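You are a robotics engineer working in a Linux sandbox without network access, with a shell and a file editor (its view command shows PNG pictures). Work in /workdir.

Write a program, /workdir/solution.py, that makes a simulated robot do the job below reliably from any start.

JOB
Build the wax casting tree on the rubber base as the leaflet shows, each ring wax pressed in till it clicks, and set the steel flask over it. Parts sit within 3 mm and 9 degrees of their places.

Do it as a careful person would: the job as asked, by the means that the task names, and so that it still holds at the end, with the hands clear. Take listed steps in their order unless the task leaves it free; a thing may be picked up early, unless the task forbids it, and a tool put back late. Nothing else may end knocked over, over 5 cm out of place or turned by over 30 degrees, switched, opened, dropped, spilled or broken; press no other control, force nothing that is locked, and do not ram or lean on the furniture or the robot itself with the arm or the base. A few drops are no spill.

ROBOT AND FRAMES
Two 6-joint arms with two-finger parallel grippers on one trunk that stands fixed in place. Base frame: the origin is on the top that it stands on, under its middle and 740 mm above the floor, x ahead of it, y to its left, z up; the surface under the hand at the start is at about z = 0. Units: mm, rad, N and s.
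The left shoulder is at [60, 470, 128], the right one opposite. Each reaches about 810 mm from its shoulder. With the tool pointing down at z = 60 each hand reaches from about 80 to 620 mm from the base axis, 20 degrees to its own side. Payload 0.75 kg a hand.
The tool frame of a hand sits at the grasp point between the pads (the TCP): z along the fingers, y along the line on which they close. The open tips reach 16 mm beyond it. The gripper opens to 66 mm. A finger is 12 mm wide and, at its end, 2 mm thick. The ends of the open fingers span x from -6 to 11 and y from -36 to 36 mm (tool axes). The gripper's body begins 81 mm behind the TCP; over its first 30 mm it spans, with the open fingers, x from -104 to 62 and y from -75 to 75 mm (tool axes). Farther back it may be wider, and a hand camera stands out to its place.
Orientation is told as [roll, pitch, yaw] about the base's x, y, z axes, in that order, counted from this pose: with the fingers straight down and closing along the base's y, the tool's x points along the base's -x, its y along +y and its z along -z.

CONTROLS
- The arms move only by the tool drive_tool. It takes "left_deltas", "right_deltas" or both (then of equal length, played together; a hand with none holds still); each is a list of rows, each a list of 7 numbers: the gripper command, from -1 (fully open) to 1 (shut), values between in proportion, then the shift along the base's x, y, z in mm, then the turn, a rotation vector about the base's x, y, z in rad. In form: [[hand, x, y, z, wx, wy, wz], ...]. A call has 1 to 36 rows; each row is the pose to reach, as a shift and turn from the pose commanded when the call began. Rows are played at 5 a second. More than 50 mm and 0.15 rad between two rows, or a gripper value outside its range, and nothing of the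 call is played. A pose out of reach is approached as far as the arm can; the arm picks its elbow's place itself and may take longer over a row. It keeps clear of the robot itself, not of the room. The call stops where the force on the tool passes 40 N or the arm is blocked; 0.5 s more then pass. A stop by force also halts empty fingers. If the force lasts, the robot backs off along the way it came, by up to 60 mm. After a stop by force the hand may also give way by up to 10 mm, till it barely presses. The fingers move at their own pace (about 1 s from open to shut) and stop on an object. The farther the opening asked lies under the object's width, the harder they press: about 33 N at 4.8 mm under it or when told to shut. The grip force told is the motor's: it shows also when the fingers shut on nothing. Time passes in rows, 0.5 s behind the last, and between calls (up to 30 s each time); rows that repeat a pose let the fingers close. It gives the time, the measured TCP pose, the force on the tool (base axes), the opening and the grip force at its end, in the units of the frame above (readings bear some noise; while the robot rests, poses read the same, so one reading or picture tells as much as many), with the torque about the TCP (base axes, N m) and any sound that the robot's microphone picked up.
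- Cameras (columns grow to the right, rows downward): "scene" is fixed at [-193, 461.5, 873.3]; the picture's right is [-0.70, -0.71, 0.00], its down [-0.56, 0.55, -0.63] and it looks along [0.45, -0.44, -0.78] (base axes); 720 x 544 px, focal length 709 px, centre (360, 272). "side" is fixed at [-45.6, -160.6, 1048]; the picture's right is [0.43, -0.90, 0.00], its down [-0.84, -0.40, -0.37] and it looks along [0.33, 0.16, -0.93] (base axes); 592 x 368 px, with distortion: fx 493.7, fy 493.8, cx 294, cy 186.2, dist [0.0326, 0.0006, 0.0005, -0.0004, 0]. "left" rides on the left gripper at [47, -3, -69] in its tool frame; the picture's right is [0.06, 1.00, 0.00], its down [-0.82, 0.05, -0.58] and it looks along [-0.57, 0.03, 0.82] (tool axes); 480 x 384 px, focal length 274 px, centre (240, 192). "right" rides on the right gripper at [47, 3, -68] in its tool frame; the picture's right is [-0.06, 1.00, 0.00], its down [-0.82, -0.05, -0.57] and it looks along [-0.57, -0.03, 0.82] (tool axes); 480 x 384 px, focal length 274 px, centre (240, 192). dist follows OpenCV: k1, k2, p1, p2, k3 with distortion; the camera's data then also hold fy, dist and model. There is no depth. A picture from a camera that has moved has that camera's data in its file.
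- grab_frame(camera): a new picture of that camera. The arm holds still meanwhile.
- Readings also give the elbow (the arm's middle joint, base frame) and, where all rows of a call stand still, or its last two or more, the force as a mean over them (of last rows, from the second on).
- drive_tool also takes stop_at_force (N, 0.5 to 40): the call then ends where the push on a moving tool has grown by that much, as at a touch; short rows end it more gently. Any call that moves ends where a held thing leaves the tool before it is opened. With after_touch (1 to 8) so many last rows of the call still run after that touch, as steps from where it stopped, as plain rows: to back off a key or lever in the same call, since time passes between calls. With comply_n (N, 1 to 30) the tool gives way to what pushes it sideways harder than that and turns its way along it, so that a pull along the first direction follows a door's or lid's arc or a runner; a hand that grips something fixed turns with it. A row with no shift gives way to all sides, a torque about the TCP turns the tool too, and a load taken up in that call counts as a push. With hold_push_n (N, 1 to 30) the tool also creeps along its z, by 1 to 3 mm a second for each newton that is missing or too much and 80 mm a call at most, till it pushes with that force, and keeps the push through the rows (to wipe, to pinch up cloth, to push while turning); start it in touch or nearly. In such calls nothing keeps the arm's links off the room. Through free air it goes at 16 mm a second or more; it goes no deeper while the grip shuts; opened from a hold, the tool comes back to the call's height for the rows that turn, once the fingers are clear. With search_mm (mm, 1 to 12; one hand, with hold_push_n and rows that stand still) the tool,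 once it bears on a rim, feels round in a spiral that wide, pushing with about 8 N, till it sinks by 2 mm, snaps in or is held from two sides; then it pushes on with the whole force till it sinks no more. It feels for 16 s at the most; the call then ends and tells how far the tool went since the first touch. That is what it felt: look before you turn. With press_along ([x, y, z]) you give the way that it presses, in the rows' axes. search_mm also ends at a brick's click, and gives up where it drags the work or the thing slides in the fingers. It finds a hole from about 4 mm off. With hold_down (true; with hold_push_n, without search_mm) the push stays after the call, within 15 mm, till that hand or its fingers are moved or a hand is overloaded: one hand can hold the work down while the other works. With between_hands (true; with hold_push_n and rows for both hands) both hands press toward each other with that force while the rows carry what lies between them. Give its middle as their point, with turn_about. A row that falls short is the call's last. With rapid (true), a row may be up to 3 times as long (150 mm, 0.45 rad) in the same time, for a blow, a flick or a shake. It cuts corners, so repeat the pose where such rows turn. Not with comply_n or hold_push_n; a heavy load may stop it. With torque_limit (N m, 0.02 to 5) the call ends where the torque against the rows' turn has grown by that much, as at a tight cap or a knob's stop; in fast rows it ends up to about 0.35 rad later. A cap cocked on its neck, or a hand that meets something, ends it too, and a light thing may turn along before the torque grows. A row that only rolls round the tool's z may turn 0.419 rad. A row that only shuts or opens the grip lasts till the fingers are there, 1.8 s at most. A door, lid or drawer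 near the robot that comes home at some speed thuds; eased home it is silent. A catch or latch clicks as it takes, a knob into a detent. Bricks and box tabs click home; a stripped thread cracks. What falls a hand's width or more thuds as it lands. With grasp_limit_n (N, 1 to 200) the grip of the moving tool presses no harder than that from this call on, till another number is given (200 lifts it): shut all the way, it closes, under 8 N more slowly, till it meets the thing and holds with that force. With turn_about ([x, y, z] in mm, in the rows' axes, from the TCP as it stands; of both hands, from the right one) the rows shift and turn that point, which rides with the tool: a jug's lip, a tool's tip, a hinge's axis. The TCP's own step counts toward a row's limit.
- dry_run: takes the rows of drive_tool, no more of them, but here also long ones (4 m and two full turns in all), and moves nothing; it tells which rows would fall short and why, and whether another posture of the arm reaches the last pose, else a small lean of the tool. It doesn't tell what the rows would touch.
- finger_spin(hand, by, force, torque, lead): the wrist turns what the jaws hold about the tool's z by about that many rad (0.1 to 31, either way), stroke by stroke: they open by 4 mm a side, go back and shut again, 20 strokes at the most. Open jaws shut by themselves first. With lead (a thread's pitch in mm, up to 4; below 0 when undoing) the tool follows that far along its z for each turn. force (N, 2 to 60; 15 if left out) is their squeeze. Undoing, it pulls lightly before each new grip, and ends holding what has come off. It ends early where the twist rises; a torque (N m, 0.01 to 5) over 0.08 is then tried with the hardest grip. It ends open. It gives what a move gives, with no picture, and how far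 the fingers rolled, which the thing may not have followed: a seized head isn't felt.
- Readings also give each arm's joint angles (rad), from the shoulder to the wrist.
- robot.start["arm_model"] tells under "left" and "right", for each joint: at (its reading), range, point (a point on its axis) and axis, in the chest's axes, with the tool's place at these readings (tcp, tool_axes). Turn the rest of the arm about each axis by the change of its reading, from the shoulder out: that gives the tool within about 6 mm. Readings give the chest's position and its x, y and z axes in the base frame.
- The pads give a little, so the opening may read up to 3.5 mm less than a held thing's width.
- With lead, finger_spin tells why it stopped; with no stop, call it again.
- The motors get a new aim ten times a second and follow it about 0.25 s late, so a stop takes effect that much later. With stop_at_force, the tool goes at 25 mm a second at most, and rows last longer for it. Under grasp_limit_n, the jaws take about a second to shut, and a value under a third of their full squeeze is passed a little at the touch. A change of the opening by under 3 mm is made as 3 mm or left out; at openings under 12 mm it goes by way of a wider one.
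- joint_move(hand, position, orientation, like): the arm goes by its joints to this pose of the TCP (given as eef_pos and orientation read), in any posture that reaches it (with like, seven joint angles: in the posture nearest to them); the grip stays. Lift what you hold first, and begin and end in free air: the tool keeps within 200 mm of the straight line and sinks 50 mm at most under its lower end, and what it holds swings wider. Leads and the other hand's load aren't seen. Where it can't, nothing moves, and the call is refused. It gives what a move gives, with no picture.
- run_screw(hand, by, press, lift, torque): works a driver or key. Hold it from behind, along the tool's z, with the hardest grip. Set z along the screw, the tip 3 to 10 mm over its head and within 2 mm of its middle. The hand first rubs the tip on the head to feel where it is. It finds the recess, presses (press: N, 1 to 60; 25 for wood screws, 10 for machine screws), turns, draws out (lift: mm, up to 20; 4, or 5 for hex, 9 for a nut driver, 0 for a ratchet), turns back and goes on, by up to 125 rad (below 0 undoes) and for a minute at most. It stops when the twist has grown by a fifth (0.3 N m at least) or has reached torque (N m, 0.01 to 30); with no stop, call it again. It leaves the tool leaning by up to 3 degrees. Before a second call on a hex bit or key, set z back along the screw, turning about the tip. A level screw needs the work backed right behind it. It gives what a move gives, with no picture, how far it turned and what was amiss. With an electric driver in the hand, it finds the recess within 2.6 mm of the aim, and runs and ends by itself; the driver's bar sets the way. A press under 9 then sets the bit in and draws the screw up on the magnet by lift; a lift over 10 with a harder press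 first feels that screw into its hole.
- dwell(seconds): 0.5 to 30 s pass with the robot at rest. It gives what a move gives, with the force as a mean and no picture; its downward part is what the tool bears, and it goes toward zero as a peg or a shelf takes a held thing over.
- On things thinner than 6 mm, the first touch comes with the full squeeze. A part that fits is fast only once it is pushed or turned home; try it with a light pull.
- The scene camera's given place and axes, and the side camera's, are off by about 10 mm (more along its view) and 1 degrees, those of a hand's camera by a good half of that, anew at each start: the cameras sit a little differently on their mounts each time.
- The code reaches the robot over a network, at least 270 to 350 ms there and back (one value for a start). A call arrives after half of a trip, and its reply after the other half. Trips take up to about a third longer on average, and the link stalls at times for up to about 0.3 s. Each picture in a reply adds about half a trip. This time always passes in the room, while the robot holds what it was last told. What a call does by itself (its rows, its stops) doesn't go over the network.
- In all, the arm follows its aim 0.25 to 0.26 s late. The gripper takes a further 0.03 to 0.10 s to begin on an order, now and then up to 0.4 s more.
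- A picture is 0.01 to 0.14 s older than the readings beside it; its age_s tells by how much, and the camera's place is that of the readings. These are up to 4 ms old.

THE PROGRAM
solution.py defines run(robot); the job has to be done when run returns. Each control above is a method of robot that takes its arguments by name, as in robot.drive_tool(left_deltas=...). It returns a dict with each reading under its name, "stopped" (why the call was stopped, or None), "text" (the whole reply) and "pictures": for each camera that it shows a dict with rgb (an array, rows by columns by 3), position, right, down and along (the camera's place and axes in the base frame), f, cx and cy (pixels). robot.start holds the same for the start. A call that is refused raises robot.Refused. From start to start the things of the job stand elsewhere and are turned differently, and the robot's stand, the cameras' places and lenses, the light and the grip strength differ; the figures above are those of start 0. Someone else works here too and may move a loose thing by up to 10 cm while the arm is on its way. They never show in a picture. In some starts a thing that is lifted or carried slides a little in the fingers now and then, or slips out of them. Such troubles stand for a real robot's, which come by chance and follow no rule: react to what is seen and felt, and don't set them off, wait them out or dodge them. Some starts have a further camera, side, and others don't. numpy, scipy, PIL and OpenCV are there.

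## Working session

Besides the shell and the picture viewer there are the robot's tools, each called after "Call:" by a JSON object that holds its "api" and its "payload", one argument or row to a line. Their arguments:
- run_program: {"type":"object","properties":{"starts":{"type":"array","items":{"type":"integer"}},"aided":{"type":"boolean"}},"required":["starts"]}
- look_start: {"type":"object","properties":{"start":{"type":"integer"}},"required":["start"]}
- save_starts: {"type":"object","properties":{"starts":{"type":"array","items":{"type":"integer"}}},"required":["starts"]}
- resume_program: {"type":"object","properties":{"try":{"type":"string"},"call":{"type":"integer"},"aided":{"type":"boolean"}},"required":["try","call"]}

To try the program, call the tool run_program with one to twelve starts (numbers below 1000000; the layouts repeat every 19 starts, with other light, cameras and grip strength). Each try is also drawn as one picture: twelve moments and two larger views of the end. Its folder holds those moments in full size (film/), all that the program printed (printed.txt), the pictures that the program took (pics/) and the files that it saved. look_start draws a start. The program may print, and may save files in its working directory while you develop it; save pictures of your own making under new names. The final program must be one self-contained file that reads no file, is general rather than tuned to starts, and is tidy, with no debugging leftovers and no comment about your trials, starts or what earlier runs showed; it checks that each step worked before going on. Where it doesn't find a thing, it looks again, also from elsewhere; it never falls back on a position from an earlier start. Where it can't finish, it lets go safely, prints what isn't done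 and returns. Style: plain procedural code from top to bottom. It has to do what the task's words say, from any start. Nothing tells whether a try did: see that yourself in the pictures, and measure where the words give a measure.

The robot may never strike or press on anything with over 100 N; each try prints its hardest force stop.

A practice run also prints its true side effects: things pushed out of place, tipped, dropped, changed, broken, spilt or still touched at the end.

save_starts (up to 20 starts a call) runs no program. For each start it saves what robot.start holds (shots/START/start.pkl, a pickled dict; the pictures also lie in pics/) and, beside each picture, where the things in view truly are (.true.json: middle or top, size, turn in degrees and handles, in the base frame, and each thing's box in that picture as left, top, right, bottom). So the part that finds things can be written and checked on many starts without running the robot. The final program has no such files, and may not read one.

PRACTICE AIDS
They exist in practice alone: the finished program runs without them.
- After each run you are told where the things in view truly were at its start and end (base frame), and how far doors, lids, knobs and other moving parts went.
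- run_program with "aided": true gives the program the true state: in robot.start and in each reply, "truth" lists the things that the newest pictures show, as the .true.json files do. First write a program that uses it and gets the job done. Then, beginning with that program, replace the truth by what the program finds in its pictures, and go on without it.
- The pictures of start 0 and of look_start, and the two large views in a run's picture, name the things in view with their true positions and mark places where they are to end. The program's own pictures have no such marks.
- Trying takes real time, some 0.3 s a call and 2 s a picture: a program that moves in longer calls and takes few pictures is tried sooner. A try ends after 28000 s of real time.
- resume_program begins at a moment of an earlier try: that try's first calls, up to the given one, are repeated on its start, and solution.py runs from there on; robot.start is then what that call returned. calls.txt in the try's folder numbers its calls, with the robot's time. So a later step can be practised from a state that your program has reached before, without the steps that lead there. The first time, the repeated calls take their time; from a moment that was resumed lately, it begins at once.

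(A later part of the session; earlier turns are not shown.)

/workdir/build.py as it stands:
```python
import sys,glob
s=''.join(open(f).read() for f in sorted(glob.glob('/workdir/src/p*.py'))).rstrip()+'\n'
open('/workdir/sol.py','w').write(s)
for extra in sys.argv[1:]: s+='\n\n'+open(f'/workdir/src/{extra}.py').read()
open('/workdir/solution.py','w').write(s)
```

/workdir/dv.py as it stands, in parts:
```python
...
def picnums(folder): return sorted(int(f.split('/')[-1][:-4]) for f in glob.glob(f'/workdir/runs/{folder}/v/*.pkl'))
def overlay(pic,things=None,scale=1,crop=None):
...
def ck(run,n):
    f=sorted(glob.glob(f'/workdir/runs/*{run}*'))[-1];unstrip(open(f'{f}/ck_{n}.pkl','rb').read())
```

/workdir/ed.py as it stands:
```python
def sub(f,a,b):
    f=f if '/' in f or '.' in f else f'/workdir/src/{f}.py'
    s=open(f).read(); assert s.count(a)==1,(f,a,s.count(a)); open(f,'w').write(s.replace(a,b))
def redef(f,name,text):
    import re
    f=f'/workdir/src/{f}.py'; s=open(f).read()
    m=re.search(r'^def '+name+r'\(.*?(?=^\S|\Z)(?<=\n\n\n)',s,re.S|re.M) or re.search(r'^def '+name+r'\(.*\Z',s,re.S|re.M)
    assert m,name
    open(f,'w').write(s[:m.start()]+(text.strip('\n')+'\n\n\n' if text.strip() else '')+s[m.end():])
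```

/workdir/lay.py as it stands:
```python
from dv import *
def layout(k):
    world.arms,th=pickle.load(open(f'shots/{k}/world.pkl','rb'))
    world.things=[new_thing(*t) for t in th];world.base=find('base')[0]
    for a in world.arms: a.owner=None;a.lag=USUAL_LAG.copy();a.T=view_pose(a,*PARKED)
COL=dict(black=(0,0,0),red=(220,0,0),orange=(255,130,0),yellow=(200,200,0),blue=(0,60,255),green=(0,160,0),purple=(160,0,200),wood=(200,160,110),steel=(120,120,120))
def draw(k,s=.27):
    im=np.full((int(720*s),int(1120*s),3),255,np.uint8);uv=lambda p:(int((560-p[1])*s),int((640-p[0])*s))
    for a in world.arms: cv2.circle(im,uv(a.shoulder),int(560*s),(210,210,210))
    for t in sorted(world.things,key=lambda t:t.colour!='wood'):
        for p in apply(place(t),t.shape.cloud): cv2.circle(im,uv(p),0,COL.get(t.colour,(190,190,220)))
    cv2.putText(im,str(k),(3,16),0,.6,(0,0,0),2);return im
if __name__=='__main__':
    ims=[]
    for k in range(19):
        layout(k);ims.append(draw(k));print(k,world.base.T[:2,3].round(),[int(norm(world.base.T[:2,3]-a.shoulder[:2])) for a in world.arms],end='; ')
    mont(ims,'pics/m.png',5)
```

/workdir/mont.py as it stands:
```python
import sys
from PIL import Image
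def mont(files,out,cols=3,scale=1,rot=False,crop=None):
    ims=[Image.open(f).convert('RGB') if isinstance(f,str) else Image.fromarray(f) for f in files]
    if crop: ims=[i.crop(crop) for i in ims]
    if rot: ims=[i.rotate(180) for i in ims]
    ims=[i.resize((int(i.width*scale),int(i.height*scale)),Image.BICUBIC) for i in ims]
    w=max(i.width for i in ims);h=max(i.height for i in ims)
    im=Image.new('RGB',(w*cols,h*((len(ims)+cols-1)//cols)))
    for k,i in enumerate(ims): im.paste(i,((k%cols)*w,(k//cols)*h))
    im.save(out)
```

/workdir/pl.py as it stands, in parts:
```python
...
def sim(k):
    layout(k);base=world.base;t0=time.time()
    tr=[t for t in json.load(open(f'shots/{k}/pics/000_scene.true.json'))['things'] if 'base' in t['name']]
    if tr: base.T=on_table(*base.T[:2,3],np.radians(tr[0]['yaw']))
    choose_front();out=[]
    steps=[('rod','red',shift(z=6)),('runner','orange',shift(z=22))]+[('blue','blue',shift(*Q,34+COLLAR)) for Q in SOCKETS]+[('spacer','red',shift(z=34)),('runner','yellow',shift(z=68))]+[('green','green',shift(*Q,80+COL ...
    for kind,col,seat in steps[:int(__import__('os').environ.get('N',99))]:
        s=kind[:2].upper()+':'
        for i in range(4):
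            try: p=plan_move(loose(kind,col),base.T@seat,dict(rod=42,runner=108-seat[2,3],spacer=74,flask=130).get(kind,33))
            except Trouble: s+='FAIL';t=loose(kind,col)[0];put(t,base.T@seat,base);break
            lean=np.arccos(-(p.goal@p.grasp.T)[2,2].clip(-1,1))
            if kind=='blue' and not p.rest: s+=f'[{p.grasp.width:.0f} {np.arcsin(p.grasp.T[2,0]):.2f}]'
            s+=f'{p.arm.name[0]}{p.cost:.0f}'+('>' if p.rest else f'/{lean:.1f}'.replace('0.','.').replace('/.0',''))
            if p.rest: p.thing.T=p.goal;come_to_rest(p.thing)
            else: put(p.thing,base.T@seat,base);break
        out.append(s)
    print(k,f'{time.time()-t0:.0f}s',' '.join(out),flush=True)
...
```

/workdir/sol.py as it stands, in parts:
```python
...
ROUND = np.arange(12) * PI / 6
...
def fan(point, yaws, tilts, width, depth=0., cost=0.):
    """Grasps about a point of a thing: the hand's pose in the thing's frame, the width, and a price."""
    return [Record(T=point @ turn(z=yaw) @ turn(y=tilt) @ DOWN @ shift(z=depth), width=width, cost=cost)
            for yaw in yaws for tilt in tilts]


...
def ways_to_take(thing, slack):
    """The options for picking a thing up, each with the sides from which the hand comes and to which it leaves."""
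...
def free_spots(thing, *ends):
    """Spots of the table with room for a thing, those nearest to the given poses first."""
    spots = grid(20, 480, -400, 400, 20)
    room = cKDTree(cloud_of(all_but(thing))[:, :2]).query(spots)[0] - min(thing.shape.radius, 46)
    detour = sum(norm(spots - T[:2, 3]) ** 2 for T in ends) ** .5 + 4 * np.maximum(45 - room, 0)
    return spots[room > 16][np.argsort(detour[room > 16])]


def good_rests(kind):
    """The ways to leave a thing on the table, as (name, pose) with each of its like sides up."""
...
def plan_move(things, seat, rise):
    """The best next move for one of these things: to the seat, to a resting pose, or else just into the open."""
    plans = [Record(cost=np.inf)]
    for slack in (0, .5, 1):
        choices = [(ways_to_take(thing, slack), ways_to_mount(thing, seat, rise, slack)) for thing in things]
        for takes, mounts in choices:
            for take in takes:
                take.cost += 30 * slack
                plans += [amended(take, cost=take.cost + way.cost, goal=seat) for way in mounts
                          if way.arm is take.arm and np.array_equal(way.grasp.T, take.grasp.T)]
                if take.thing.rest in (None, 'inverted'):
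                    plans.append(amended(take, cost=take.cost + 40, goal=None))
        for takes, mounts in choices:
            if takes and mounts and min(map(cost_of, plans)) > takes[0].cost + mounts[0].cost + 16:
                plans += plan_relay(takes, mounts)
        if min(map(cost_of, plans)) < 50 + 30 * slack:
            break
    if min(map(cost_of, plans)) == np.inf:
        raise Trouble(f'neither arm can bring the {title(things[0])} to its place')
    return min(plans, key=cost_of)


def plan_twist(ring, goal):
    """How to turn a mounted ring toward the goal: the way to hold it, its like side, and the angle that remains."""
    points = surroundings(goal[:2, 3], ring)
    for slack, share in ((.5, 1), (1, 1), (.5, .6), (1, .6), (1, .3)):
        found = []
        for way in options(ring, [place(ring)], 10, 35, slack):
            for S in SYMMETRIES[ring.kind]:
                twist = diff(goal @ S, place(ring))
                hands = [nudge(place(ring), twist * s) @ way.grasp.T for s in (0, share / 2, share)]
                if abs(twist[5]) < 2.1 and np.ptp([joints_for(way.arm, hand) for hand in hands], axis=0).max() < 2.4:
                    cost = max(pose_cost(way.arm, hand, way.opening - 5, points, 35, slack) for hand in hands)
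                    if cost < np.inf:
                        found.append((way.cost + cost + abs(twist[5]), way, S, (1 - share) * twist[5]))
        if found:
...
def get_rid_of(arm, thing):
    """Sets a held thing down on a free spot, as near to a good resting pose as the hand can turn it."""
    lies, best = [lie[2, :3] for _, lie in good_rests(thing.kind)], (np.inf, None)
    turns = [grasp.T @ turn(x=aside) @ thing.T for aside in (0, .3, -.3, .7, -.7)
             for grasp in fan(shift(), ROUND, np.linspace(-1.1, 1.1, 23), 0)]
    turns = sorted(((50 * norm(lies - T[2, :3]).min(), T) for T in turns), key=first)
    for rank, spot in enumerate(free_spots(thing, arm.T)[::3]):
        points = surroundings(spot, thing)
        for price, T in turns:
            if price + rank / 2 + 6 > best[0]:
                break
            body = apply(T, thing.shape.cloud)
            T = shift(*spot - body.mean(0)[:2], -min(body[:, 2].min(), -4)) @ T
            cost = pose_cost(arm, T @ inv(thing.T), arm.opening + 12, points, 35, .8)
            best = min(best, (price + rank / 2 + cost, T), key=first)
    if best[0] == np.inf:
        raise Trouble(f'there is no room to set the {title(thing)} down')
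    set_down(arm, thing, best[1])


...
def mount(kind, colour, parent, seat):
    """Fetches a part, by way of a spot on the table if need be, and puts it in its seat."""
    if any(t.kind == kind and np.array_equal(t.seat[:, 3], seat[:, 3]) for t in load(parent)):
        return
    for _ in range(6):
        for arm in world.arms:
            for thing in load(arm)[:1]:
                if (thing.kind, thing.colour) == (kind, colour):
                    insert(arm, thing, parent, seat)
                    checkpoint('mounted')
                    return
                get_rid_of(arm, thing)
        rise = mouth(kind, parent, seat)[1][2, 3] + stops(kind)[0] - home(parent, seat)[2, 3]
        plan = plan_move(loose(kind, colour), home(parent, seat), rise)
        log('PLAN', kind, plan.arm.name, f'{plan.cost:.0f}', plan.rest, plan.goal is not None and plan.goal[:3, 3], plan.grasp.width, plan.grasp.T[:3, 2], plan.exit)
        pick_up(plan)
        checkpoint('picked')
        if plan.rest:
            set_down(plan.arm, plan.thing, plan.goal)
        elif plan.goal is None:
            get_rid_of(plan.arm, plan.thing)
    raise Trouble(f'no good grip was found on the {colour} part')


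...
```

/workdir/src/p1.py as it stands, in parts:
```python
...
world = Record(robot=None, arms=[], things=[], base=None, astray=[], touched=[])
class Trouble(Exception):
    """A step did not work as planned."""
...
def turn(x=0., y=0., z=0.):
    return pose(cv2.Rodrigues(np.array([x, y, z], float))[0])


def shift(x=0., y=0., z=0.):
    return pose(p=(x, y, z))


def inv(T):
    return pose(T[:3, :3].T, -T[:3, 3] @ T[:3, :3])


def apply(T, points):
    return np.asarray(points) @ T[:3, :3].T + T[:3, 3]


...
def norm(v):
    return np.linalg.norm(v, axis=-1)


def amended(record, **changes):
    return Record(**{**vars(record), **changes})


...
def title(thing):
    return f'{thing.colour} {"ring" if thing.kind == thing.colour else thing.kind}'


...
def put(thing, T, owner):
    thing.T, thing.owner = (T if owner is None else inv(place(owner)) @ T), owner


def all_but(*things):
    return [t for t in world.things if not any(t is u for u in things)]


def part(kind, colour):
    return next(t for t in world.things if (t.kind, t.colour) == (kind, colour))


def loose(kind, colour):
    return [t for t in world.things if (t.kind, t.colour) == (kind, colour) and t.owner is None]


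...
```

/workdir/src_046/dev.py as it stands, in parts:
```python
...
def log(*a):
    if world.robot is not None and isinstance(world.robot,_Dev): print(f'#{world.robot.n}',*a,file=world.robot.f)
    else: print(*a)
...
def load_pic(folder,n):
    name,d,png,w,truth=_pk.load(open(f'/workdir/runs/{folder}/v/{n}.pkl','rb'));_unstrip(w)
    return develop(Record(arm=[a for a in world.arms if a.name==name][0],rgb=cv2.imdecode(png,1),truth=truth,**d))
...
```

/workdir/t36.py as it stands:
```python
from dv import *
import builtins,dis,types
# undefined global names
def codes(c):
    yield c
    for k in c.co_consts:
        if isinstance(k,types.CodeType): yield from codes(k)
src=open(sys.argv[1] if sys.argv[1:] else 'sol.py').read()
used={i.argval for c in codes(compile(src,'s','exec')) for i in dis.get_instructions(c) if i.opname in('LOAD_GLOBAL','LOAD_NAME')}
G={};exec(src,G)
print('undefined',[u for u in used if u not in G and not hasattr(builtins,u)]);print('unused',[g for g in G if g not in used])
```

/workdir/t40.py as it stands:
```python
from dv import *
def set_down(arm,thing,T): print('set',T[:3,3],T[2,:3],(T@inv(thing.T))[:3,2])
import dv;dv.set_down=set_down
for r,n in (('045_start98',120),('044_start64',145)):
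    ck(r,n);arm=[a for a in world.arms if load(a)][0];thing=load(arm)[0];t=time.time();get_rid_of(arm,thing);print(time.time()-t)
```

```bash
cd /workdir && cat > e56.py <<'E'
from ed import *
sub('p6','''    if min(map(cost_of, plans)) == np.inf:
        raise Trouble(f'neither arm can bring the {title(things[0])} to its place')
    return min(plans, key=cost_of)
''','''    return min(plans, key=cost_of)


def plan_step(things, seat, rise):
    """The best next move toward mounting one of these things; that may be to set the flask out of the way."""
    plan, flask = plan_move(things, seat, rise), part('flask', 'steel')
    if plan.cost > 50 and things[0] is not flask:
        world.things = all_but(flask)
        in_the_way = plan_move(things, seat, rise).cost < plan.cost - 20
        world.things.append(flask)
        for way in ways_to_take(flask, .5)[:1] if in_the_way else []:
            return amended(way, goal=None)
    if plan.cost == np.inf:
        raise Trouble(f'neither arm can bring the {title(things[0])} to its place')
    return plan
''')
sub('p8','plan = plan_move(loose','plan = plan_step(loose')
sub('p6','''    return spots[room > 16][np''','''    if thing.kind == 'flask':  # tall, and so kept away from the work
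        work = cKDTree([t.T[:2, 3] for t in all_but(thing) if t.rest] + [world.base.T[:2, 3]])
        detour += 4 * np.maximum(240 - work.query(spots)[0], 0)
    return spots[room > 16][np''')
sub('p8','''    lies, best = [lie[2, :3] for _, lie in good_rests(thing.kind)], (np.inf, None)
    turns = [grasp.T @ turn(x=aside) @ thing.T for aside in (0, .3, -.3, .7, -.7)
             for grasp in fan(shift(), ROUND, np.linspace(-1.1, 1.1, 23), 0)]
    turns = sorted(((50 * norm(lies - T[2, :3]).min(), T) for T in turns), key=first)
''','''    lies, best = np.array([lie for _, lie in good_rests(thing.kind)]), (np.inf, None)
    turns = [turn(z=yaw) @ lie for lie in lies for yaw in ROUND]
    turns += [grasp.T @ turn(x=aside) @ thing.T for aside in (0, .3, -.3, .7, -.7)
              for grasp in fan(shift(), ROUND, np.linspace(-1.1, 1.1, 23), 0)]
    turns = sorted(((50 * norm(lies[:, 2, :3] - T[2, :3]).min(), T) for T in turns), key=first)
''')
sub('p8','''-min(body[:, 2].min(), -4)) @ T''','''.5 - body[:, 2].min()) @ T''')
s=open('pl.py').read().replace('p=plan_move(','p=plan_step(').replace('''            lean=np''','''            if p.goal is None:
                import dv,lay
                def sd(arm,thing,T): put(thing,T,None);print(T[:3,3],T[2,:3])
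                dv.set_down=sd;p.arm.T=p.thing.T@p.grasp.T;p.arm.opening=2;put(p.thing,p.thing.T,p.arm);get_rid_of(p.arm,p.thing);s+='ASIDE';continue
            lean=np''')
open('pl.py','w').write(s)
E
python3 e56.py; python3 build.py dev full; head -3 lay.py; (./py pl.py 8 > /tmp/a.txt & ./py t40.py > /tmp/b.txt; wait; cat /tmp/a.txt /tmp/b.txt); ./py t36.py
```

```text
from dv import *
def layout(k):
    world.arms,th=pickle.load(open(f'shots/{k}/world.pkl','rb'))
[ 280.  -240.     0.5] [0. 0. 1.]
8 79s RO:l5 RU:l9 BL:[7 -0.50]l15/.5 BL:[7 -0.25]l18/.3 BL:[7 -0.25]l19/.3 BL:[21 -0.25]l10/.3 SP:r8 RU:l6 GR:l22>l17/.9 GR:r23>l18/.9 GR:r23>l17/.9 GR:r23>l18/.9 PU:ASIDEl28>r17/.9 FL:r7
set [197.92  20.62  11.57] [-0.11  0.87  0.49] [ 0.62 -0.36 -0.7 ]
1.1802330017089844
set [259.07 -78.44  15.97] [0.28 0.66 0.7 ] [ 0.56 -0.32 -0.76]
0.9185686111450195
undefined ['checkpoint', 'log', 'DEG']
unused ['__builtins__', '__doc__', 'run']
```

```bash
cd /workdir; cat > t47.py <<'E'
from dv import *
ims=[]
for f,kind in (('046_start111','purple'),('045_start101','purple'),('045_start100','green'),('045_start96','blue')):
    n=[int(l.split()[0][1:]) for l in open(f'runs/{f}/log.txt') if 'FOUND '+kind in l][-1 if '96' not in f else 0]
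    m=min(int(x.split('_')[-1][:-4]) for x in glob.glob(f'runs/{f}/ck_*') if int(x.split('_')[-1][:-4])>=n)
    pics=[load_pic(f,k) for k in picnums(f) if n-8<k<=n][-4:]
    if '96' in f: load_pic(f,[k for k in picnums(f) if k>n][0])
    else: ck(f,m)
    t=[t for t in loose(kind,kind) if not t.rest][0];print(f,n,m,apply(inv(world.base.T),t.T[:3,3]),world.base.T[:2,3])
    for p in pics:
        r=min(int(42*p.f/norm(t.T[:3,3]-p.T[:3,3])),190)
        ims.append(cv2.resize(overlay(p,[t],150/r,(t.T[:3,3],r)),(300,300)))
mont(ims,'pics/m.png',4)
E
./py t47.py
```

```text
046_start111 732 732 [34.56 10.14 15.77] [ 385.5  -148.63]
045_start101 628 628 [16.55 20.42 19.03] [294.22  -1.48]
045_start100 474 487 [ 11.49 -31.7   15.94] [332.83   7.24]
045_start96 235 247 [ 27.04 -16.29   9.02] [295.09  16.68]
```

View /workdir/pics/m.png

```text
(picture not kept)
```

```bash
cd /workdir && python3 build.py dev full && rm -rf src_048 && cp -r src src_048
```

```text
(no output)
```

Call:
{"api": "run_program", "payload": {
  "starts": [118,119,122,123,124,126,130,131,132,136]
}}

```text
start 118: the program ran to its end; ended at 1457 s after 740 calls; force stops 0; side effects: none; picture: runs/048_start118/film.png
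truly, at the start (base frame, mm): rubber sprue base middle [305.0, 3.0, 11.0], turned 104.0 degrees; red sprue rod middle [360.0, 120.0, 42.0], turned -90.0 degrees; orange wax runner middle [360.0, 272.0, 6.0], turned -79.0 degrees; red wax spacer middle [230.0, -137.0, 17.0], turned -157.0 degrees; yellow wax runner middle [196.0, 182.0, 6.0], turned -18.0 degrees; steel casting flask middle [337.0, -243.0, 60.0], turned -87.0 degrees; blue ring wax middle [270.0, 310.0, 25.0], turned 0.0 degrees; blue ring wax middle [270.0, 270.0, 25.0], turned 0.0 degrees; blue ring wax middle [270.0, 230.0, 25.0], turned 0.0 degrees; blue ring wax middle [270.0, 190.0, 25.0], turned 0.0 degrees; green ring wax middle [414.0, -19.0, 4.0], turned 144.0 degrees; green ring wax middle [136.0, 22.0, 4.0], turned 150.0 degrees; green ring wax middle [161.0, -168.0, 4.0], turned -169.0 degrees; green ring wax middle [341.0, -378.0, 4.0], turned -9.0 degrees; purple ring wax middle [423.0, -185.0, 5.0], turned 5.0 degrees; casting leaflet middle [584.0, 66.0, 133.0], turned -88.0 degrees
truly, at the end (base frame, mm): rubber sprue base middle [306.0, 3.0, 11.0], turned 104.0 degrees; red sprue rod middle [306.0, 3.0, 44.0], turned -76.0 degrees; orange wax runner middle [306.0, 3.0, 28.0], turned 14.0 degrees; red wax spacer middle [306.0, 3.0, 51.0], turned -135.0 degrees; yellow wax runner middle [306.0, 2.0, 74.0], turned 13.0 degrees; steel casting flask middle [305.0, 3.0, 66.0], turned -73.0 degrees; blue ring wax middle [333.0, 9.0, 43.0], turned -74.0 degrees; blue ring wax middle [279.0, -4.0, 43.0], turned 104.0 degrees; blue ring wax middle [312.0, -24.0, 43.0], turned -80.0 degrees; blue ring wax middle [299.0, 29.0, 43.0], turned -75.0 degrees; green ring wax middle [279.0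, -4.0, 89.0], turned 104.0 degrees; green ring wax middle [300.0, 29.0, 89.0], turned 104.0 degrees; green ring wax middle [312.0, -25.0, 89.0], turned 104.0 degrees; green ring wax middle [333.0, 8.0, 89.0], turned 106.0 degrees; purple ring wax middle [306.0, 2.0, 93.0], turned -77.0 degrees
Setback: the purple ring does not show where it was.
Setback: the purple ring does not show where it was.
Setback: the purple ring does not show where it was.
The tree stands in its flask.

start 119: the program ran to its end; ended at 1407 s after 734 calls; force stops 0; side effects: none; picture: runs/048_start119/film.png
truly, at the start (base frame, mm): rubber sprue base middle [332.0, 8.0, 11.0], turned -40.0 degrees; red sprue rod middle [360.0, 120.0, 42.0], turned -90.0 degrees; orange wax runner middle [386.0, 211.0, 6.0], turned -75.0 degrees; red wax spacer middle [148.0, 9.0, 17.0], turned 3.0 degrees; yellow wax runner middle [430.0, 431.0, 6.0], turned -60.0 degrees; steel casting flask middle [341.0, -218.0, 60.0], turned 92.0 degrees; blue ring wax middle [270.0, 310.0, 25.0], turned 0.0 degrees; blue ring wax middle [270.0, 270.0, 25.0], turned 0.0 degrees; blue ring wax middle [270.0, 230.0, 25.0], turned 0.0 degrees; blue ring wax middle [270.0, 190.0, 25.0], turned 0.0 degrees; green ring wax middle [350.0, -387.0, 4.0], turned 22.0 degrees; green ring wax middle [458.0, -106.0, 4.0], turned 68.0 degrees; green ring wax middle [467.0, -221.0, 4.0], turned 59.0 degrees; green ring wax middle [527.0, -267.0, 4.0], turned 118.0 degrees; purple ring wax middle [301.0, -428.0, 5.0], turned 177.0 degrees; casting leaflet middle [604.0, 32.0, 133.0], turned -92.0 degrees
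truly, at the end (base frame, mm): rubber sprue base middle [332.0, 8.0, 11.0], turned -40.0 degrees; red sprue rod middle [332.0, 8.0, 44.0], turned 140.0 degrees; orange wax runner middle [333.0, 8.0, 28.0], turned -130.0 degrees; red wax spacer middle [333.0, 8.0, 51.0], turned 57.0 degrees; yellow wax runner middle [333.0, 8.0, 74.0], turned -130.0 degrees; steel casting flask middle [333.0, 7.0, 66.0], turned 80.0 degrees; blue ring wax middle [312.0, 25.0, 43.0], turned 48.0 degrees; blue ring wax middle [354.0, -10.0, 43.0], turned -127.0 degrees; blue ring wax middle [315.0, -14.0, 43.0], turned 47.0 degrees; blue ring wax middle [350.0, 29.0, 43.0], turned -128.0 degrees; green ring wax middle [311.0, 25.0, 89.0], turned -130.0 degrees; green ring wax middle [315.0, -14.0, 89.0], turned -130.0 degrees; green ring wax middle [350.0, 29.0, 89.0], turned -132.0 degrees; green ring wax middle [354.0, -10.0, 89.0], turned -131.0 degrees; purple ring wax middle [332.0, 8.0, 93.0], turned 51.0 degrees
Setback: a blue ring did not click.
Setback: a green ring did not click.
The tree stands in its flask.

start 122: the program ran to its end; ended at 1689 s after 848 calls; force stops 0; side effects: none; picture: runs/048_start122/film.png
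truly, at the start (base frame, mm): rubber sprue base middle [144.0, -42.0, 11.0], turned 70.0 degrees; red sprue rod middle [260.0, 120.0, 42.0], turned -90.0 degrees; orange wax runner middle [118.0, 102.0, 6.0], turned 103.0 degrees; red wax spacer middle [237.0, -233.0, 17.0], turned 73.0 degrees; yellow wax runner middle [458.0, 329.0, 6.0], turned 65.0 degrees; steel casting flask middle [284.0, -135.0, 60.0], turned -71.0 degrees; blue ring wax middle [170.0, 310.0, 25.0], turned 0.0 degrees; blue ring wax middle [170.0, 270.0, 25.0], turned 0.0 degrees; blue ring wax middle [170.0, 230.0, 25.0], turned 0.0 degrees; blue ring wax middle [170.0, 190.0, 25.0], turned 0.0 degrees; green ring wax middle [43.0, -216.0, 4.0], turned -161.0 degrees; green ring wax middle [264.0, -6.0, 4.0], turned 29.0 degrees; green ring wax middle [228.0, 73.0, 4.0], turned 108.0 degrees; green ring wax middle [244.0, -341.0, 4.0], turned 14.0 degrees; purple ring wax middle [278.0, 161.0, 5.0], turned 102.0 degrees; casting leaflet middle [481.0, -91.0, 133.0], turned -90.0 degrees
truly, at the end (base frame, mm): rubber sprue base middle [144.0, -44.0, 11.0], turned 70.0 degrees; red sprue rod middle [144.0, -43.0, 44.0], turned -109.0 degrees; orange wax runner middle [144.0, -43.0, 28.0], turned -20.0 degrees; red wax spacer middle [144.0, -43.0, 51.0], turned 90.0 degrees; yellow wax runner middle [144.0, -43.0, 74.0], turned -19.0 degrees; steel casting flask middle [145.0, -44.0, 66.0], turned -60.0 degrees; blue ring wax middle [153.0, -18.0, 43.0], turned 162.0 degrees; blue ring wax middle [170.0, -53.0, 43.0], turned -20.0 degrees; blue ring wax middle [118.0, -34.0, 43.0], turned -21.0 degrees; blue ring wax middle [135.0, -69.0, 43.0], turned -18.0 degrees; green ring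 wax middle [170.0, -52.0, 89.0], turned -22.0 degrees; green ring wax middle [118.0, -34.0, 89.0], turned -18.0 degrees; green ring wax middle [135.0, -69.0, 89.0], turned -19.0 degrees; green ring wax middle [153.0, -17.0, 89.0], turned -17.0 degrees; purple ring wax middle [144.0, -43.0, 93.0], turned -21.0 degrees; casting leaflet middle [481.0, -91.0, 133.0], turned -90.0 degrees
Setback: the orange runner does not show where it was.
The tree stands in its flask.

start 123: the program ran to its end; ended at 1234 s after 618 calls; force stops 0; side effects: none; picture: runs/048_start123/film.png
truly, at the start (base frame, mm): rubber sprue base middle [213.0, 15.0, 11.0], turned -101.0 degrees; red sprue rod middle [360.0, 120.0, 42.0], turned -90.0 degrees; orange wax runner middle [429.0, 319.0, 6.0], turned -30.0 degrees; red wax spacer middle [371.0, -35.0, 17.0], turned 88.0 degrees; yellow wax runner middle [173.0, 368.0, 6.0], turned -79.0 degrees; steel casting flask middle [331.0, -206.0, 60.0], turned -77.0 degrees; blue ring wax middle [270.0, 310.0, 25.0], turned 0.0 degrees; blue ring wax middle [270.0, 270.0, 25.0], turned 0.0 degrees; blue ring wax middle [270.0, 230.0, 25.0], turned 0.0 degrees; blue ring wax middle [270.0, 190.0, 25.0], turned 0.0 degrees; green ring wax middle [265.0, -83.0, 4.0], turned -62.0 degrees; green ring wax middle [207.0, -271.0, 4.0], turned 158.0 degrees; green ring wax middle [311.0, -410.0, 4.0], turned -66.0 degrees; green ring wax middle [102.0, -323.0, 4.0], turned 106.0 degrees; purple ring wax middle [402.0, -309.0, 5.0], turned 169.0 degrees; casting leaflet middle [608.0, -51.0, 133.0], turned -95.0 degrees
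truly, at the end (base frame, mm): rubber sprue base middle [214.0, 15.0, 11.0], turned -101.0 degrees; red sprue rod middle [214.0, 15.0, 44.0], turned 80.0 degrees; orange wax runner middle [214.0, 15.0, 28.0], turned -10.0 degrees; red wax spacer middle [214.0, 15.0, 51.0], turned -12.0 degrees; yellow wax runner middle [214.0, 15.0, 74.0], turned 170.0 degrees; steel casting flask middle [214.0, 15.0, 66.0], turned -59.0 degrees; blue ring wax middle [187.0, 20.0, 43.0], turned 80.0 degrees; blue ring wax middle [241.0, 10.0, 43.0], turned -101.0 degrees; blue ring wax middle [209.0, -12.0, 43.0], turned -101.0 degrees; blue ring wax middle [219.0, 42.0, 43.0], turned -99.0 degrees; green ring wax middle [187.0, 19.0, 89.0], turned -100.0 degrees; green ring wax middle [241.0, 10.0, 89.0], turned -101.0 degrees; green ring wax middle [219.0, 42.0, 89.0], turned -103.0 degrees; green ring wax middle [209.0, -13.0, 89.0], turned -100.0 degrees; purple ring wax middle [214.0, 15.0, 93.0], turned 77.0 degrees
The tree stands in its flask.

start 124: the program ran to its end; ended at 1358 s after 712 calls; force stops 0; side effects: none; picture: runs/048_start124/film.png
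truly, at the start (base frame, mm): rubber sprue base middle [260.0, 67.0, 11.0], turned 78.0 degrees; red sprue rod middle [360.0, 120.0, 42.0], turned -90.0 degrees; orange wax runner middle [392.0, 13.0, 6.0], turned 100.0 degrees; red wax spacer middle [271.0, -460.0, 17.0], turned -15.0 degrees; yellow wax runner middle [405.0, 218.0, 6.0], turned 20.0 degrees; steel casting flask middle [377.0, -188.0, 60.0], turned -143.0 degrees; blue ring wax middle [270.0, 310.0, 25.0], turned 0.0 degrees; blue ring wax middle [270.0, 270.0, 25.0], turned 0.0 degrees; blue ring wax middle [270.0, 230.0, 25.0], turned 0.0 degrees; blue ring wax middle [270.0, 190.0, 25.0], turned 0.0 degrees; green ring wax middle [232.0, -75.0, 4.0], turned 132.0 degrees; green ring wax middle [161.0, -271.0, 4.0], turned -105.0 degrees; green ring wax middle [442.0, -313.0, 4.0], turned 132.0 degrees; green ring wax middle [171.0, -132.0, 4.0], turned 123.0 degrees; purple ring wax middle [393.0, -79.0, 5.0], turned 127.0 degrees; casting leaflet middle [576.0, 82.0, 133.0], turned -91.0 degrees
truly, at the end (base frame, mm): rubber sprue base middle [260.0, 67.0, 11.0], turned 78.0 degrees; red sprue rod middle [260.0, 67.0, 44.0], turned -102.0 degrees; orange wax runner middle [260.0, 67.0, 28.0], turned 78.0 degrees; red wax spacer middle [260.0, 67.0, 51.0], turned -177.0 degrees; yellow wax runner middle [260.0, 67.0, 74.0], turned 78.0 degrees; steel casting flask middle [261.0, 68.0, 66.0], turned -156.0 degrees; blue ring wax middle [287.0, 61.0, 43.0], turned -101.0 degrees; blue ring wax middle [233.0, 73.0, 43.0], turned 77.0 degrees; blue ring wax middle [266.0, 94.0, 43.0], turned -100.0 degrees; blue ring wax middle [254.0, 40.0, 43.0], turned 75.0 degrees; green ring wax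 middle [266.0, 94.0, 89.0], turned 79.0 degrees; green ring wax middle [287.0, 61.0, 89.0], turned 82.0 degrees; green ring wax middle [233.0, 72.0, 89.0], turned 79.0 degrees; green ring wax middle [255.0, 40.0, 89.0], turned 77.0 degrees; purple ring wax middle [260.0, 67.0, 93.0], turned -99.0 degrees
Setback: the yellow runner does not show where it was.
The tree stands in its flask.

start 126: the program ran to its end; ended at 1407 s after 712 calls; force stops 0; side effects: none; picture: runs/048_start126/film.png
truly, at the start (base frame, mm): rubber sprue base middle [316.0, -34.0, 11.0], turned 159.0 degrees; red sprue rod middle [360.0, 120.0, 42.0], turned -90.0 degrees; orange wax runner middle [202.0, 185.0, 6.0], turned -84.0 degrees; red wax spacer middle [209.0, -114.0, 17.0], turned -157.0 degrees; yellow wax runner middle [444.0, 362.0, 6.0], turned 11.0 degrees; steel casting flask middle [382.0, -317.0, 60.0], turned -3.0 degrees; blue ring wax middle [270.0, 310.0, 25.0], turned 0.0 degrees; blue ring wax middle [270.0, 270.0, 25.0], turned 0.0 degrees; blue ring wax middle [270.0, 230.0, 25.0], turned 0.0 degrees; blue ring wax middle [270.0, 190.0, 25.0], turned 0.0 degrees; green ring wax middle [373.0, -140.0, 4.0], turned -7.0 degrees; green ring wax middle [325.0, 70.0, 4.0], turned 57.0 degrees; green ring wax middle [308.0, -412.0, 4.0], turned -65.0 degrees; green ring wax middle [165.0, -238.0, 4.0], turned 99.0 degrees; purple ring wax middle [237.0, -419.0, 5.0], turned -44.0 degrees; casting leaflet middle [537.0, 38.0, 133.0], turned -89.0 degrees
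truly, at the end (base frame, mm): rubber sprue base middle [316.0, -33.0, 11.0], turned 159.0 degrees; red sprue rod middle [316.0, -33.0, 44.0], turned 157.0 degrees; orange wax runner middle [316.0, -33.0, 28.0], turned 158.0 degrees; red wax spacer middle [316.0, -33.0, 51.0], turned 126.0 degrees; yellow wax runner middle [316.0, -33.0, 74.0], turned 68.0 degrees; steel casting flask middle [315.0, -33.0, 66.0], turned 5.0 degrees; blue ring wax middle [290.0, -23.0, 43.0], turned -116.0 degrees; blue ring wax middle [326.0, -8.0, 43.0], turned -111.0 degrees; blue ring wax middle [341.0, -44.0, 43.0], turned -110.0 degrees; green ring wax middle [306.0, -58.0, 89.0], turned 69.0 degrees; green ring wax middle [326.0, -7.0, 89.0], turned 68.0 degrees; green ring wax middle [291.0, -22.0, 89.0], turned 67.0 degrees; green ring wax middle [341.0, -43.0, 89.0], turned 66.0 degrees; purple ring wax middle [316.0, -33.0, 93.0], turned -109.0 degrees
Setback: a blue ring did not click.
The tree stands in its flask.

start 130: the program ran to its end; ended at 1658 s after 843 calls; force stops 0; side effects: none; picture: runs/048_start130/film.png
truly, at the start (base frame, mm): rubber sprue base middle [385.0, -159.0, 11.0], turned -10.0 degrees; red sprue rod middle [360.0, 120.0, 42.0], turned -90.0 degrees; orange wax runner middle [104.0, 284.0, 6.0], turned 112.0 degrees; red wax spacer middle [152.0, 0.0, 17.0], turned -1.0 degrees; yellow wax runner middle [420.0, 301.0, 6.0], turned -158.0 degrees; steel casting flask middle [387.0, -401.0, 60.0], turned -75.0 degrees; blue ring wax middle [270.0, 310.0, 25.0], turned 0.0 degrees; blue ring wax middle [270.0, 270.0, 25.0], turned 0.0 degrees; blue ring wax middle [270.0, 230.0, 25.0], turned 0.0 degrees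; blue ring wax middle [270.0, 190.0, 25.0], turned 0.0 degrees; green ring wax middle [416.0, 50.0, 4.0], turned -59.0 degrees; green ring wax middle [295.0, -59.0, 4.0], turned 45.0 degrees; green ring wax middle [182.0, -359.0, 4.0], turned -126.0 degrees; green ring wax middle [363.0, -301.0, 4.0], turned 111.0 degrees; purple ring wax middle [236.0, 107.0, 5.0], turned 130.0 degrees; casting leaflet middle [590.0, -50.0, 133.0], turned -89.0 degrees
truly, at the end (base frame, mm): rubber sprue base middle [385.0, -158.0, 11.0], turned -10.0 degrees; red sprue rod middle [386.0, -157.0, 44.0], turned 170.0 degrees; orange wax runner middle [386.0, -157.0, 28.0], turned -10.0 degrees; red wax spacer middle [386.0, -157.0, 51.0], turned -13.0 degrees; yellow wax runner middle [386.0, -157.0, 74.0], turned -10.0 degrees; steel casting flask middle [385.0, -158.0, 66.0], turned -53.0 degrees; blue ring wax middle [391.0, -130.0, 43.0], turned 80.0 degrees; blue ring wax middle [359.0, -153.0, 43.0], turned 78.0 degrees; blue ring wax middle [381.0, -184.0, 43.0], turned -101.0 degrees; blue ring wax middle [413.0, -162.0, 43.0], turned -101.0 degrees; green ring wax middle [413.0, -162.0, 89.0], turned 83.0 degrees; green ring wax middle [382.0, -184.0, 89.0], turned 83.0 degrees; green ring wax middle [359.0, -153.0, 89.0], turned 80.0 degrees; green ring wax middle [391.0, -130.0, 89.0], turned 81.0 degrees; purple ring wax middle [386.0, -157.0, 93.0], turned -100.0 degrees
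Setback: the fingers did not get around the blue ring.
The tree stands in its flask.

start 131: the program ran to its end; ended at 1502 s after 747 calls; force stops 0; side effects: none; picture: runs/048_start131/film.png
truly, at the start (base frame, mm): rubber sprue base middle [66.0, -144.0, 11.0], turned -153.0 degrees; red sprue rod middle [360.0, 120.0, 42.0], turned -90.0 degrees; orange wax runner middle [157.0, 329.0, 6.0], turned -10.0 degrees; red wax spacer middle [363.0, 19.0, 17.0], turned 176.0 degrees; yellow wax runner middle [301.0, 426.0, 6.0], turned 112.0 degrees; steel casting flask middle [388.0, -256.0, 60.0], turned 39.0 degrees; blue ring wax middle [270.0, 310.0, 25.0], turned 0.0 degrees; blue ring wax middle [270.0, 270.0, 25.0], turned 0.0 degrees; blue ring wax middle [270.0, 230.0, 25.0], turned 0.0 degrees; blue ring wax middle [270.0, 190.0, 25.0], turned 0.0 degrees; green ring wax middle [300.0, 7.0, 4.0], turned 155.0 degrees; green ring wax middle [300.0, 91.0, 4.0], turned 134.0 degrees; green ring wax middle [208.0, -242.0, 4.0], turned -90.0 degrees; green ring wax middle [431.0, -105.0, 4.0], turned 148.0 degrees; purple ring wax middle [341.0, -358.0, 5.0], turned -89.0 degrees; casting leaflet middle [614.0, -46.0, 133.0], turned -90.0 degrees
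truly, at the end (base frame, mm): rubber sprue base middle [66.0, -142.0, 11.0], turned -154.0 degrees; red sprue rod middle [66.0, -142.0, 44.0], turned 27.0 degrees; orange wax runner middle [66.0, -142.0, 28.0], turned 117.0 degrees; red wax spacer middle [65.0, -142.0, 51.0], turned -73.0 degrees; yellow wax runner middle [65.0, -142.0, 74.0], turned -153.0 degrees; steel casting flask middle [66.0, -142.0, 66.0], turned -86.0 degrees; blue ring wax middle [90.0, -130.0, 43.0], turned -63.0 degrees; blue ring wax middle [41.0, -155.0, 43.0], turned 117.0 degrees; blue ring wax middle [53.0, -118.0, 43.0], turned -67.0 degrees; blue ring wax middle [78.0, -167.0, 43.0], turned -66.0 degrees; green ring wax middle [52.0, -117.0, 89.0], turned 119.0 degrees; green ring wax middle [78.0, -166.0, 89.0], turned 116.0 degrees; green ring wax middle [90.0, -129.0, 89.0], turned 117.0 degrees
Setback: the red rod does not show where it was.
The tree stands in its flask.

start 132: the program ran to its end; ended at 1302 s after 658 calls; force stops 0; side effects: none; picture: runs/048_start132/film.png
truly, at the start (base frame, mm): rubber sprue base middle [21.0, -134.0, 11.0], turned -29.0 degrees; red sprue rod middle [310.0, 120.0, 42.0], turned -90.0 degrees; orange wax runner middle [160.0, -54.0, 6.0], turned 166.0 degrees; red wax spacer middle [382.0, 15.0, 17.0], turned -76.0 degrees; yellow wax runner middle [136.0, 149.0, 6.0], turned -147.0 degrees; steel casting flask middle [349.0, -103.0, 60.0], turned -60.0 degrees; blue ring wax middle [220.0, 310.0, 25.0], turned 0.0 degrees; blue ring wax middle [220.0, 270.0, 25.0], turned 0.0 degrees; blue ring wax middle [220.0, 230.0, 25.0], turned 0.0 degrees; blue ring wax middle [220.0, 190.0, 25.0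], turned 0.0 degrees; green ring wax middle [313.0, 28.0, 4.0], turned 56.0 degrees; green ring wax middle [130.0, -201.0, 4.0], turned -21.0 degrees; green ring wax middle [339.0, -279.0, 4.0], turned 157.0 degrees; green ring wax middle [301.0, -378.0, 4.0], turned -123.0 degrees; purple ring wax middle [187.0, -369.0, 5.0], turned -53.0 degrees; casting leaflet middle [536.0, 1.0, 133.0], turned -89.0 degrees
truly, at the end (base frame, mm): rubber sprue base middle [21.0, -132.0, 11.0], turned -29.0 degrees; red sprue rod middle [21.0, -132.0, 44.0], turned 152.0 degrees; orange wax runner middle [21.0, -132.0, 28.0], turned 62.0 degrees; red wax spacer middle [21.0, -132.0, 51.0], turned -82.0 degrees; yellow wax runner middle [21.0, -132.0, 74.0], turned -28.0 degrees; steel casting flask middle [21.0, -131.0, 66.0], turned -29.0 degrees; blue ring wax middle [8.0, -156.0, 43.0], turned 63.0 degrees; blue ring wax middle [34.0, -108.0, 43.0], turned 62.0 degrees; blue ring wax middle [45.0, -145.0, 43.0], turned -117.0 degrees; blue ring wax middle [-3.0, -119.0, 43.0], turned 62.0 degrees; green ring wax middle [9.0, -156.0, 89.0], turned -118.0 degrees; green ring wax middle [46.0, -144.0, 89.0], turned -116.0 degrees; green ring wax middle [34.0, -107.0, 89.0], turned -119.0 degrees; green ring wax middle [-3.0, -119.0, 89.0], turned -117.0 degrees; purple ring wax middle [21.0, -132.0, 93.0], turned -118.0 degrees
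Setback: the green ring does not show where it was.
The tree stands in its flask.

start 136: the program ran to its end; ended at 1668 s after 825 calls; force stops 0; side effects: none; picture: runs/048_start136/film.png
truly, at the start (base frame, mm): rubber sprue base middle [146.0, -80.0, 11.0], turned -63.0 degrees; red sprue rod middle [260.0, 120.0, 42.0], turned -90.0 degrees; orange wax runner middle [342.0, 50.0, 6.0], turned -161.0 degrees; red wax spacer middle [323.0, -212.0, 17.0], turned -67.0 degrees; yellow wax runner middle [422.0, 361.0, 6.0], turned -139.0 degrees; steel casting flask middle [300.0, -59.0, 60.0], turned -95.0 degrees; blue ring wax middle [170.0, 310.0, 25.0], turned 0.0 degrees; blue ring wax middle [170.0, 270.0, 25.0], turned 0.0 degrees; blue ring wax middle [170.0, 230.0, 25.0], turned 0.0 degrees; blue ring wax middle [170.0, 190.0, 25.0], turned 0.0 degrees; green ring wax middle [241.0, -253.0, 4.0], turned -43.0 degrees; green ring wax middle [-16.0, -95.0, 4.0], turned -108.0 degrees; green ring wax middle [279.0, -200.0, 4.0], turned -153.0 degrees; green ring wax middle [-38.0, -303.0, 4.0], turned 38.0 degrees; purple ring wax middle [141.0, 62.0, 5.0], turned 35.0 degrees; casting leaflet middle [507.0, -49.0, 133.0], turned -93.0 degrees
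truly, at the end (base frame, mm): rubber sprue base middle [146.0, -78.0, 11.0], turned -63.0 degrees; red sprue rod middle [146.0, -78.0, 44.0], turned -64.0 degrees; orange wax runner middle [146.0, -78.0, 28.0], turned 25.0 degrees; red wax spacer middle [146.0, -78.0, 51.0], turned 44.0 degrees; yellow wax runner middle [146.0, -76.0, 74.0], turned -64.0 degrees; steel casting flask middle [147.0, -78.0, 66.0], turned -99.0 degrees; blue ring wax middle [121.0, -90.0, 43.0], turned 118.0 degrees; blue ring wax middle [158.0, -103.0, 43.0], turned 113.0 degrees; blue ring wax middle [134.0, -53.0, 43.0], turned -61.0 degrees; blue ring wax middle [171.0, -66.0, 43.0], turned -66.0 degrees; green ring wax middle [157.0, -101.0, 89.0], turned 113.0 degrees; green ring wax middle [121.0, -88.0, 89.0], turned 116.0 degrees; green ring wax middle [170.0, -65.0, 89.0], turned 117.0 degrees; green ring wax middle [134.0, -52.0, 89.0], turned 115.0 degrees; purple ring wax middle [145.0, -76.0, 93.0], turned 116.0 degrees
Setback: the orange runner does not show where it was.
The tree stands in its flask.
```

```bash
cd /workdir && ls runs | tail -12 && ls runs/048_start126 && ls runs/048_start126/film && wc -l src/*.py
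```

```text
046_start117
047_start18
048_start118
048_start119
048_start122
048_start123
048_start124
048_start126
048_start130
048_start131
048_start132
048_start136
calls.txt
ck_110.pkl
ck_128.pkl
ck_141.pkl
ck_157.pkl
ck_170.pkl
ck_182.pkl
ck_195.pkl
ck_208.pkl
ck_220.pkl
ck_232.pkl
ck_248.pkl
ck_302.pkl
ck_327.pkl
ck_341.pkl
ck_354.pkl
ck_367.pkl
ck_377.pkl
ck_390.pkl
ck_408.pkl
ck_423.pkl
ck_439.pkl
ck_457.pkl
ck_46.pkl
ck_470.pkl
ck_485.pkl
ck_504.pkl
ck_518.pkl
ck_563.pkl
ck_584.pkl
ck_60.pkl
ck_603.pkl
ck_687.pkl
ck_711.pkl
ck_98.pkl
film
film.png
log.txt
pics
printed.txt
replies.txt
solution.py
v
00_0s.png
01_38s.png
02_106s.png
03_152s.png
04_216s.png
05_315s.png
06_489s.png
07_673s.png
08_881s.png
09_1030s.png
10_1205s.png
11_1407s.png
     8 src/blue.py
    53 src/dev.py
    27 src/drop.py
    24 src/e1.py
    26 src/e2.py
    19 src/e3.py
     3 src/full.py
   264 src/p1.py
   248 src/p2.py
   175 src/p3.py
   235 src/p4.py
   137 src/p5.py
   263 src/p6.py
   387 src/p7.py
   504 src/p8.py
    13 src/resume.py
    12 src/surv.py
  2398 total
```

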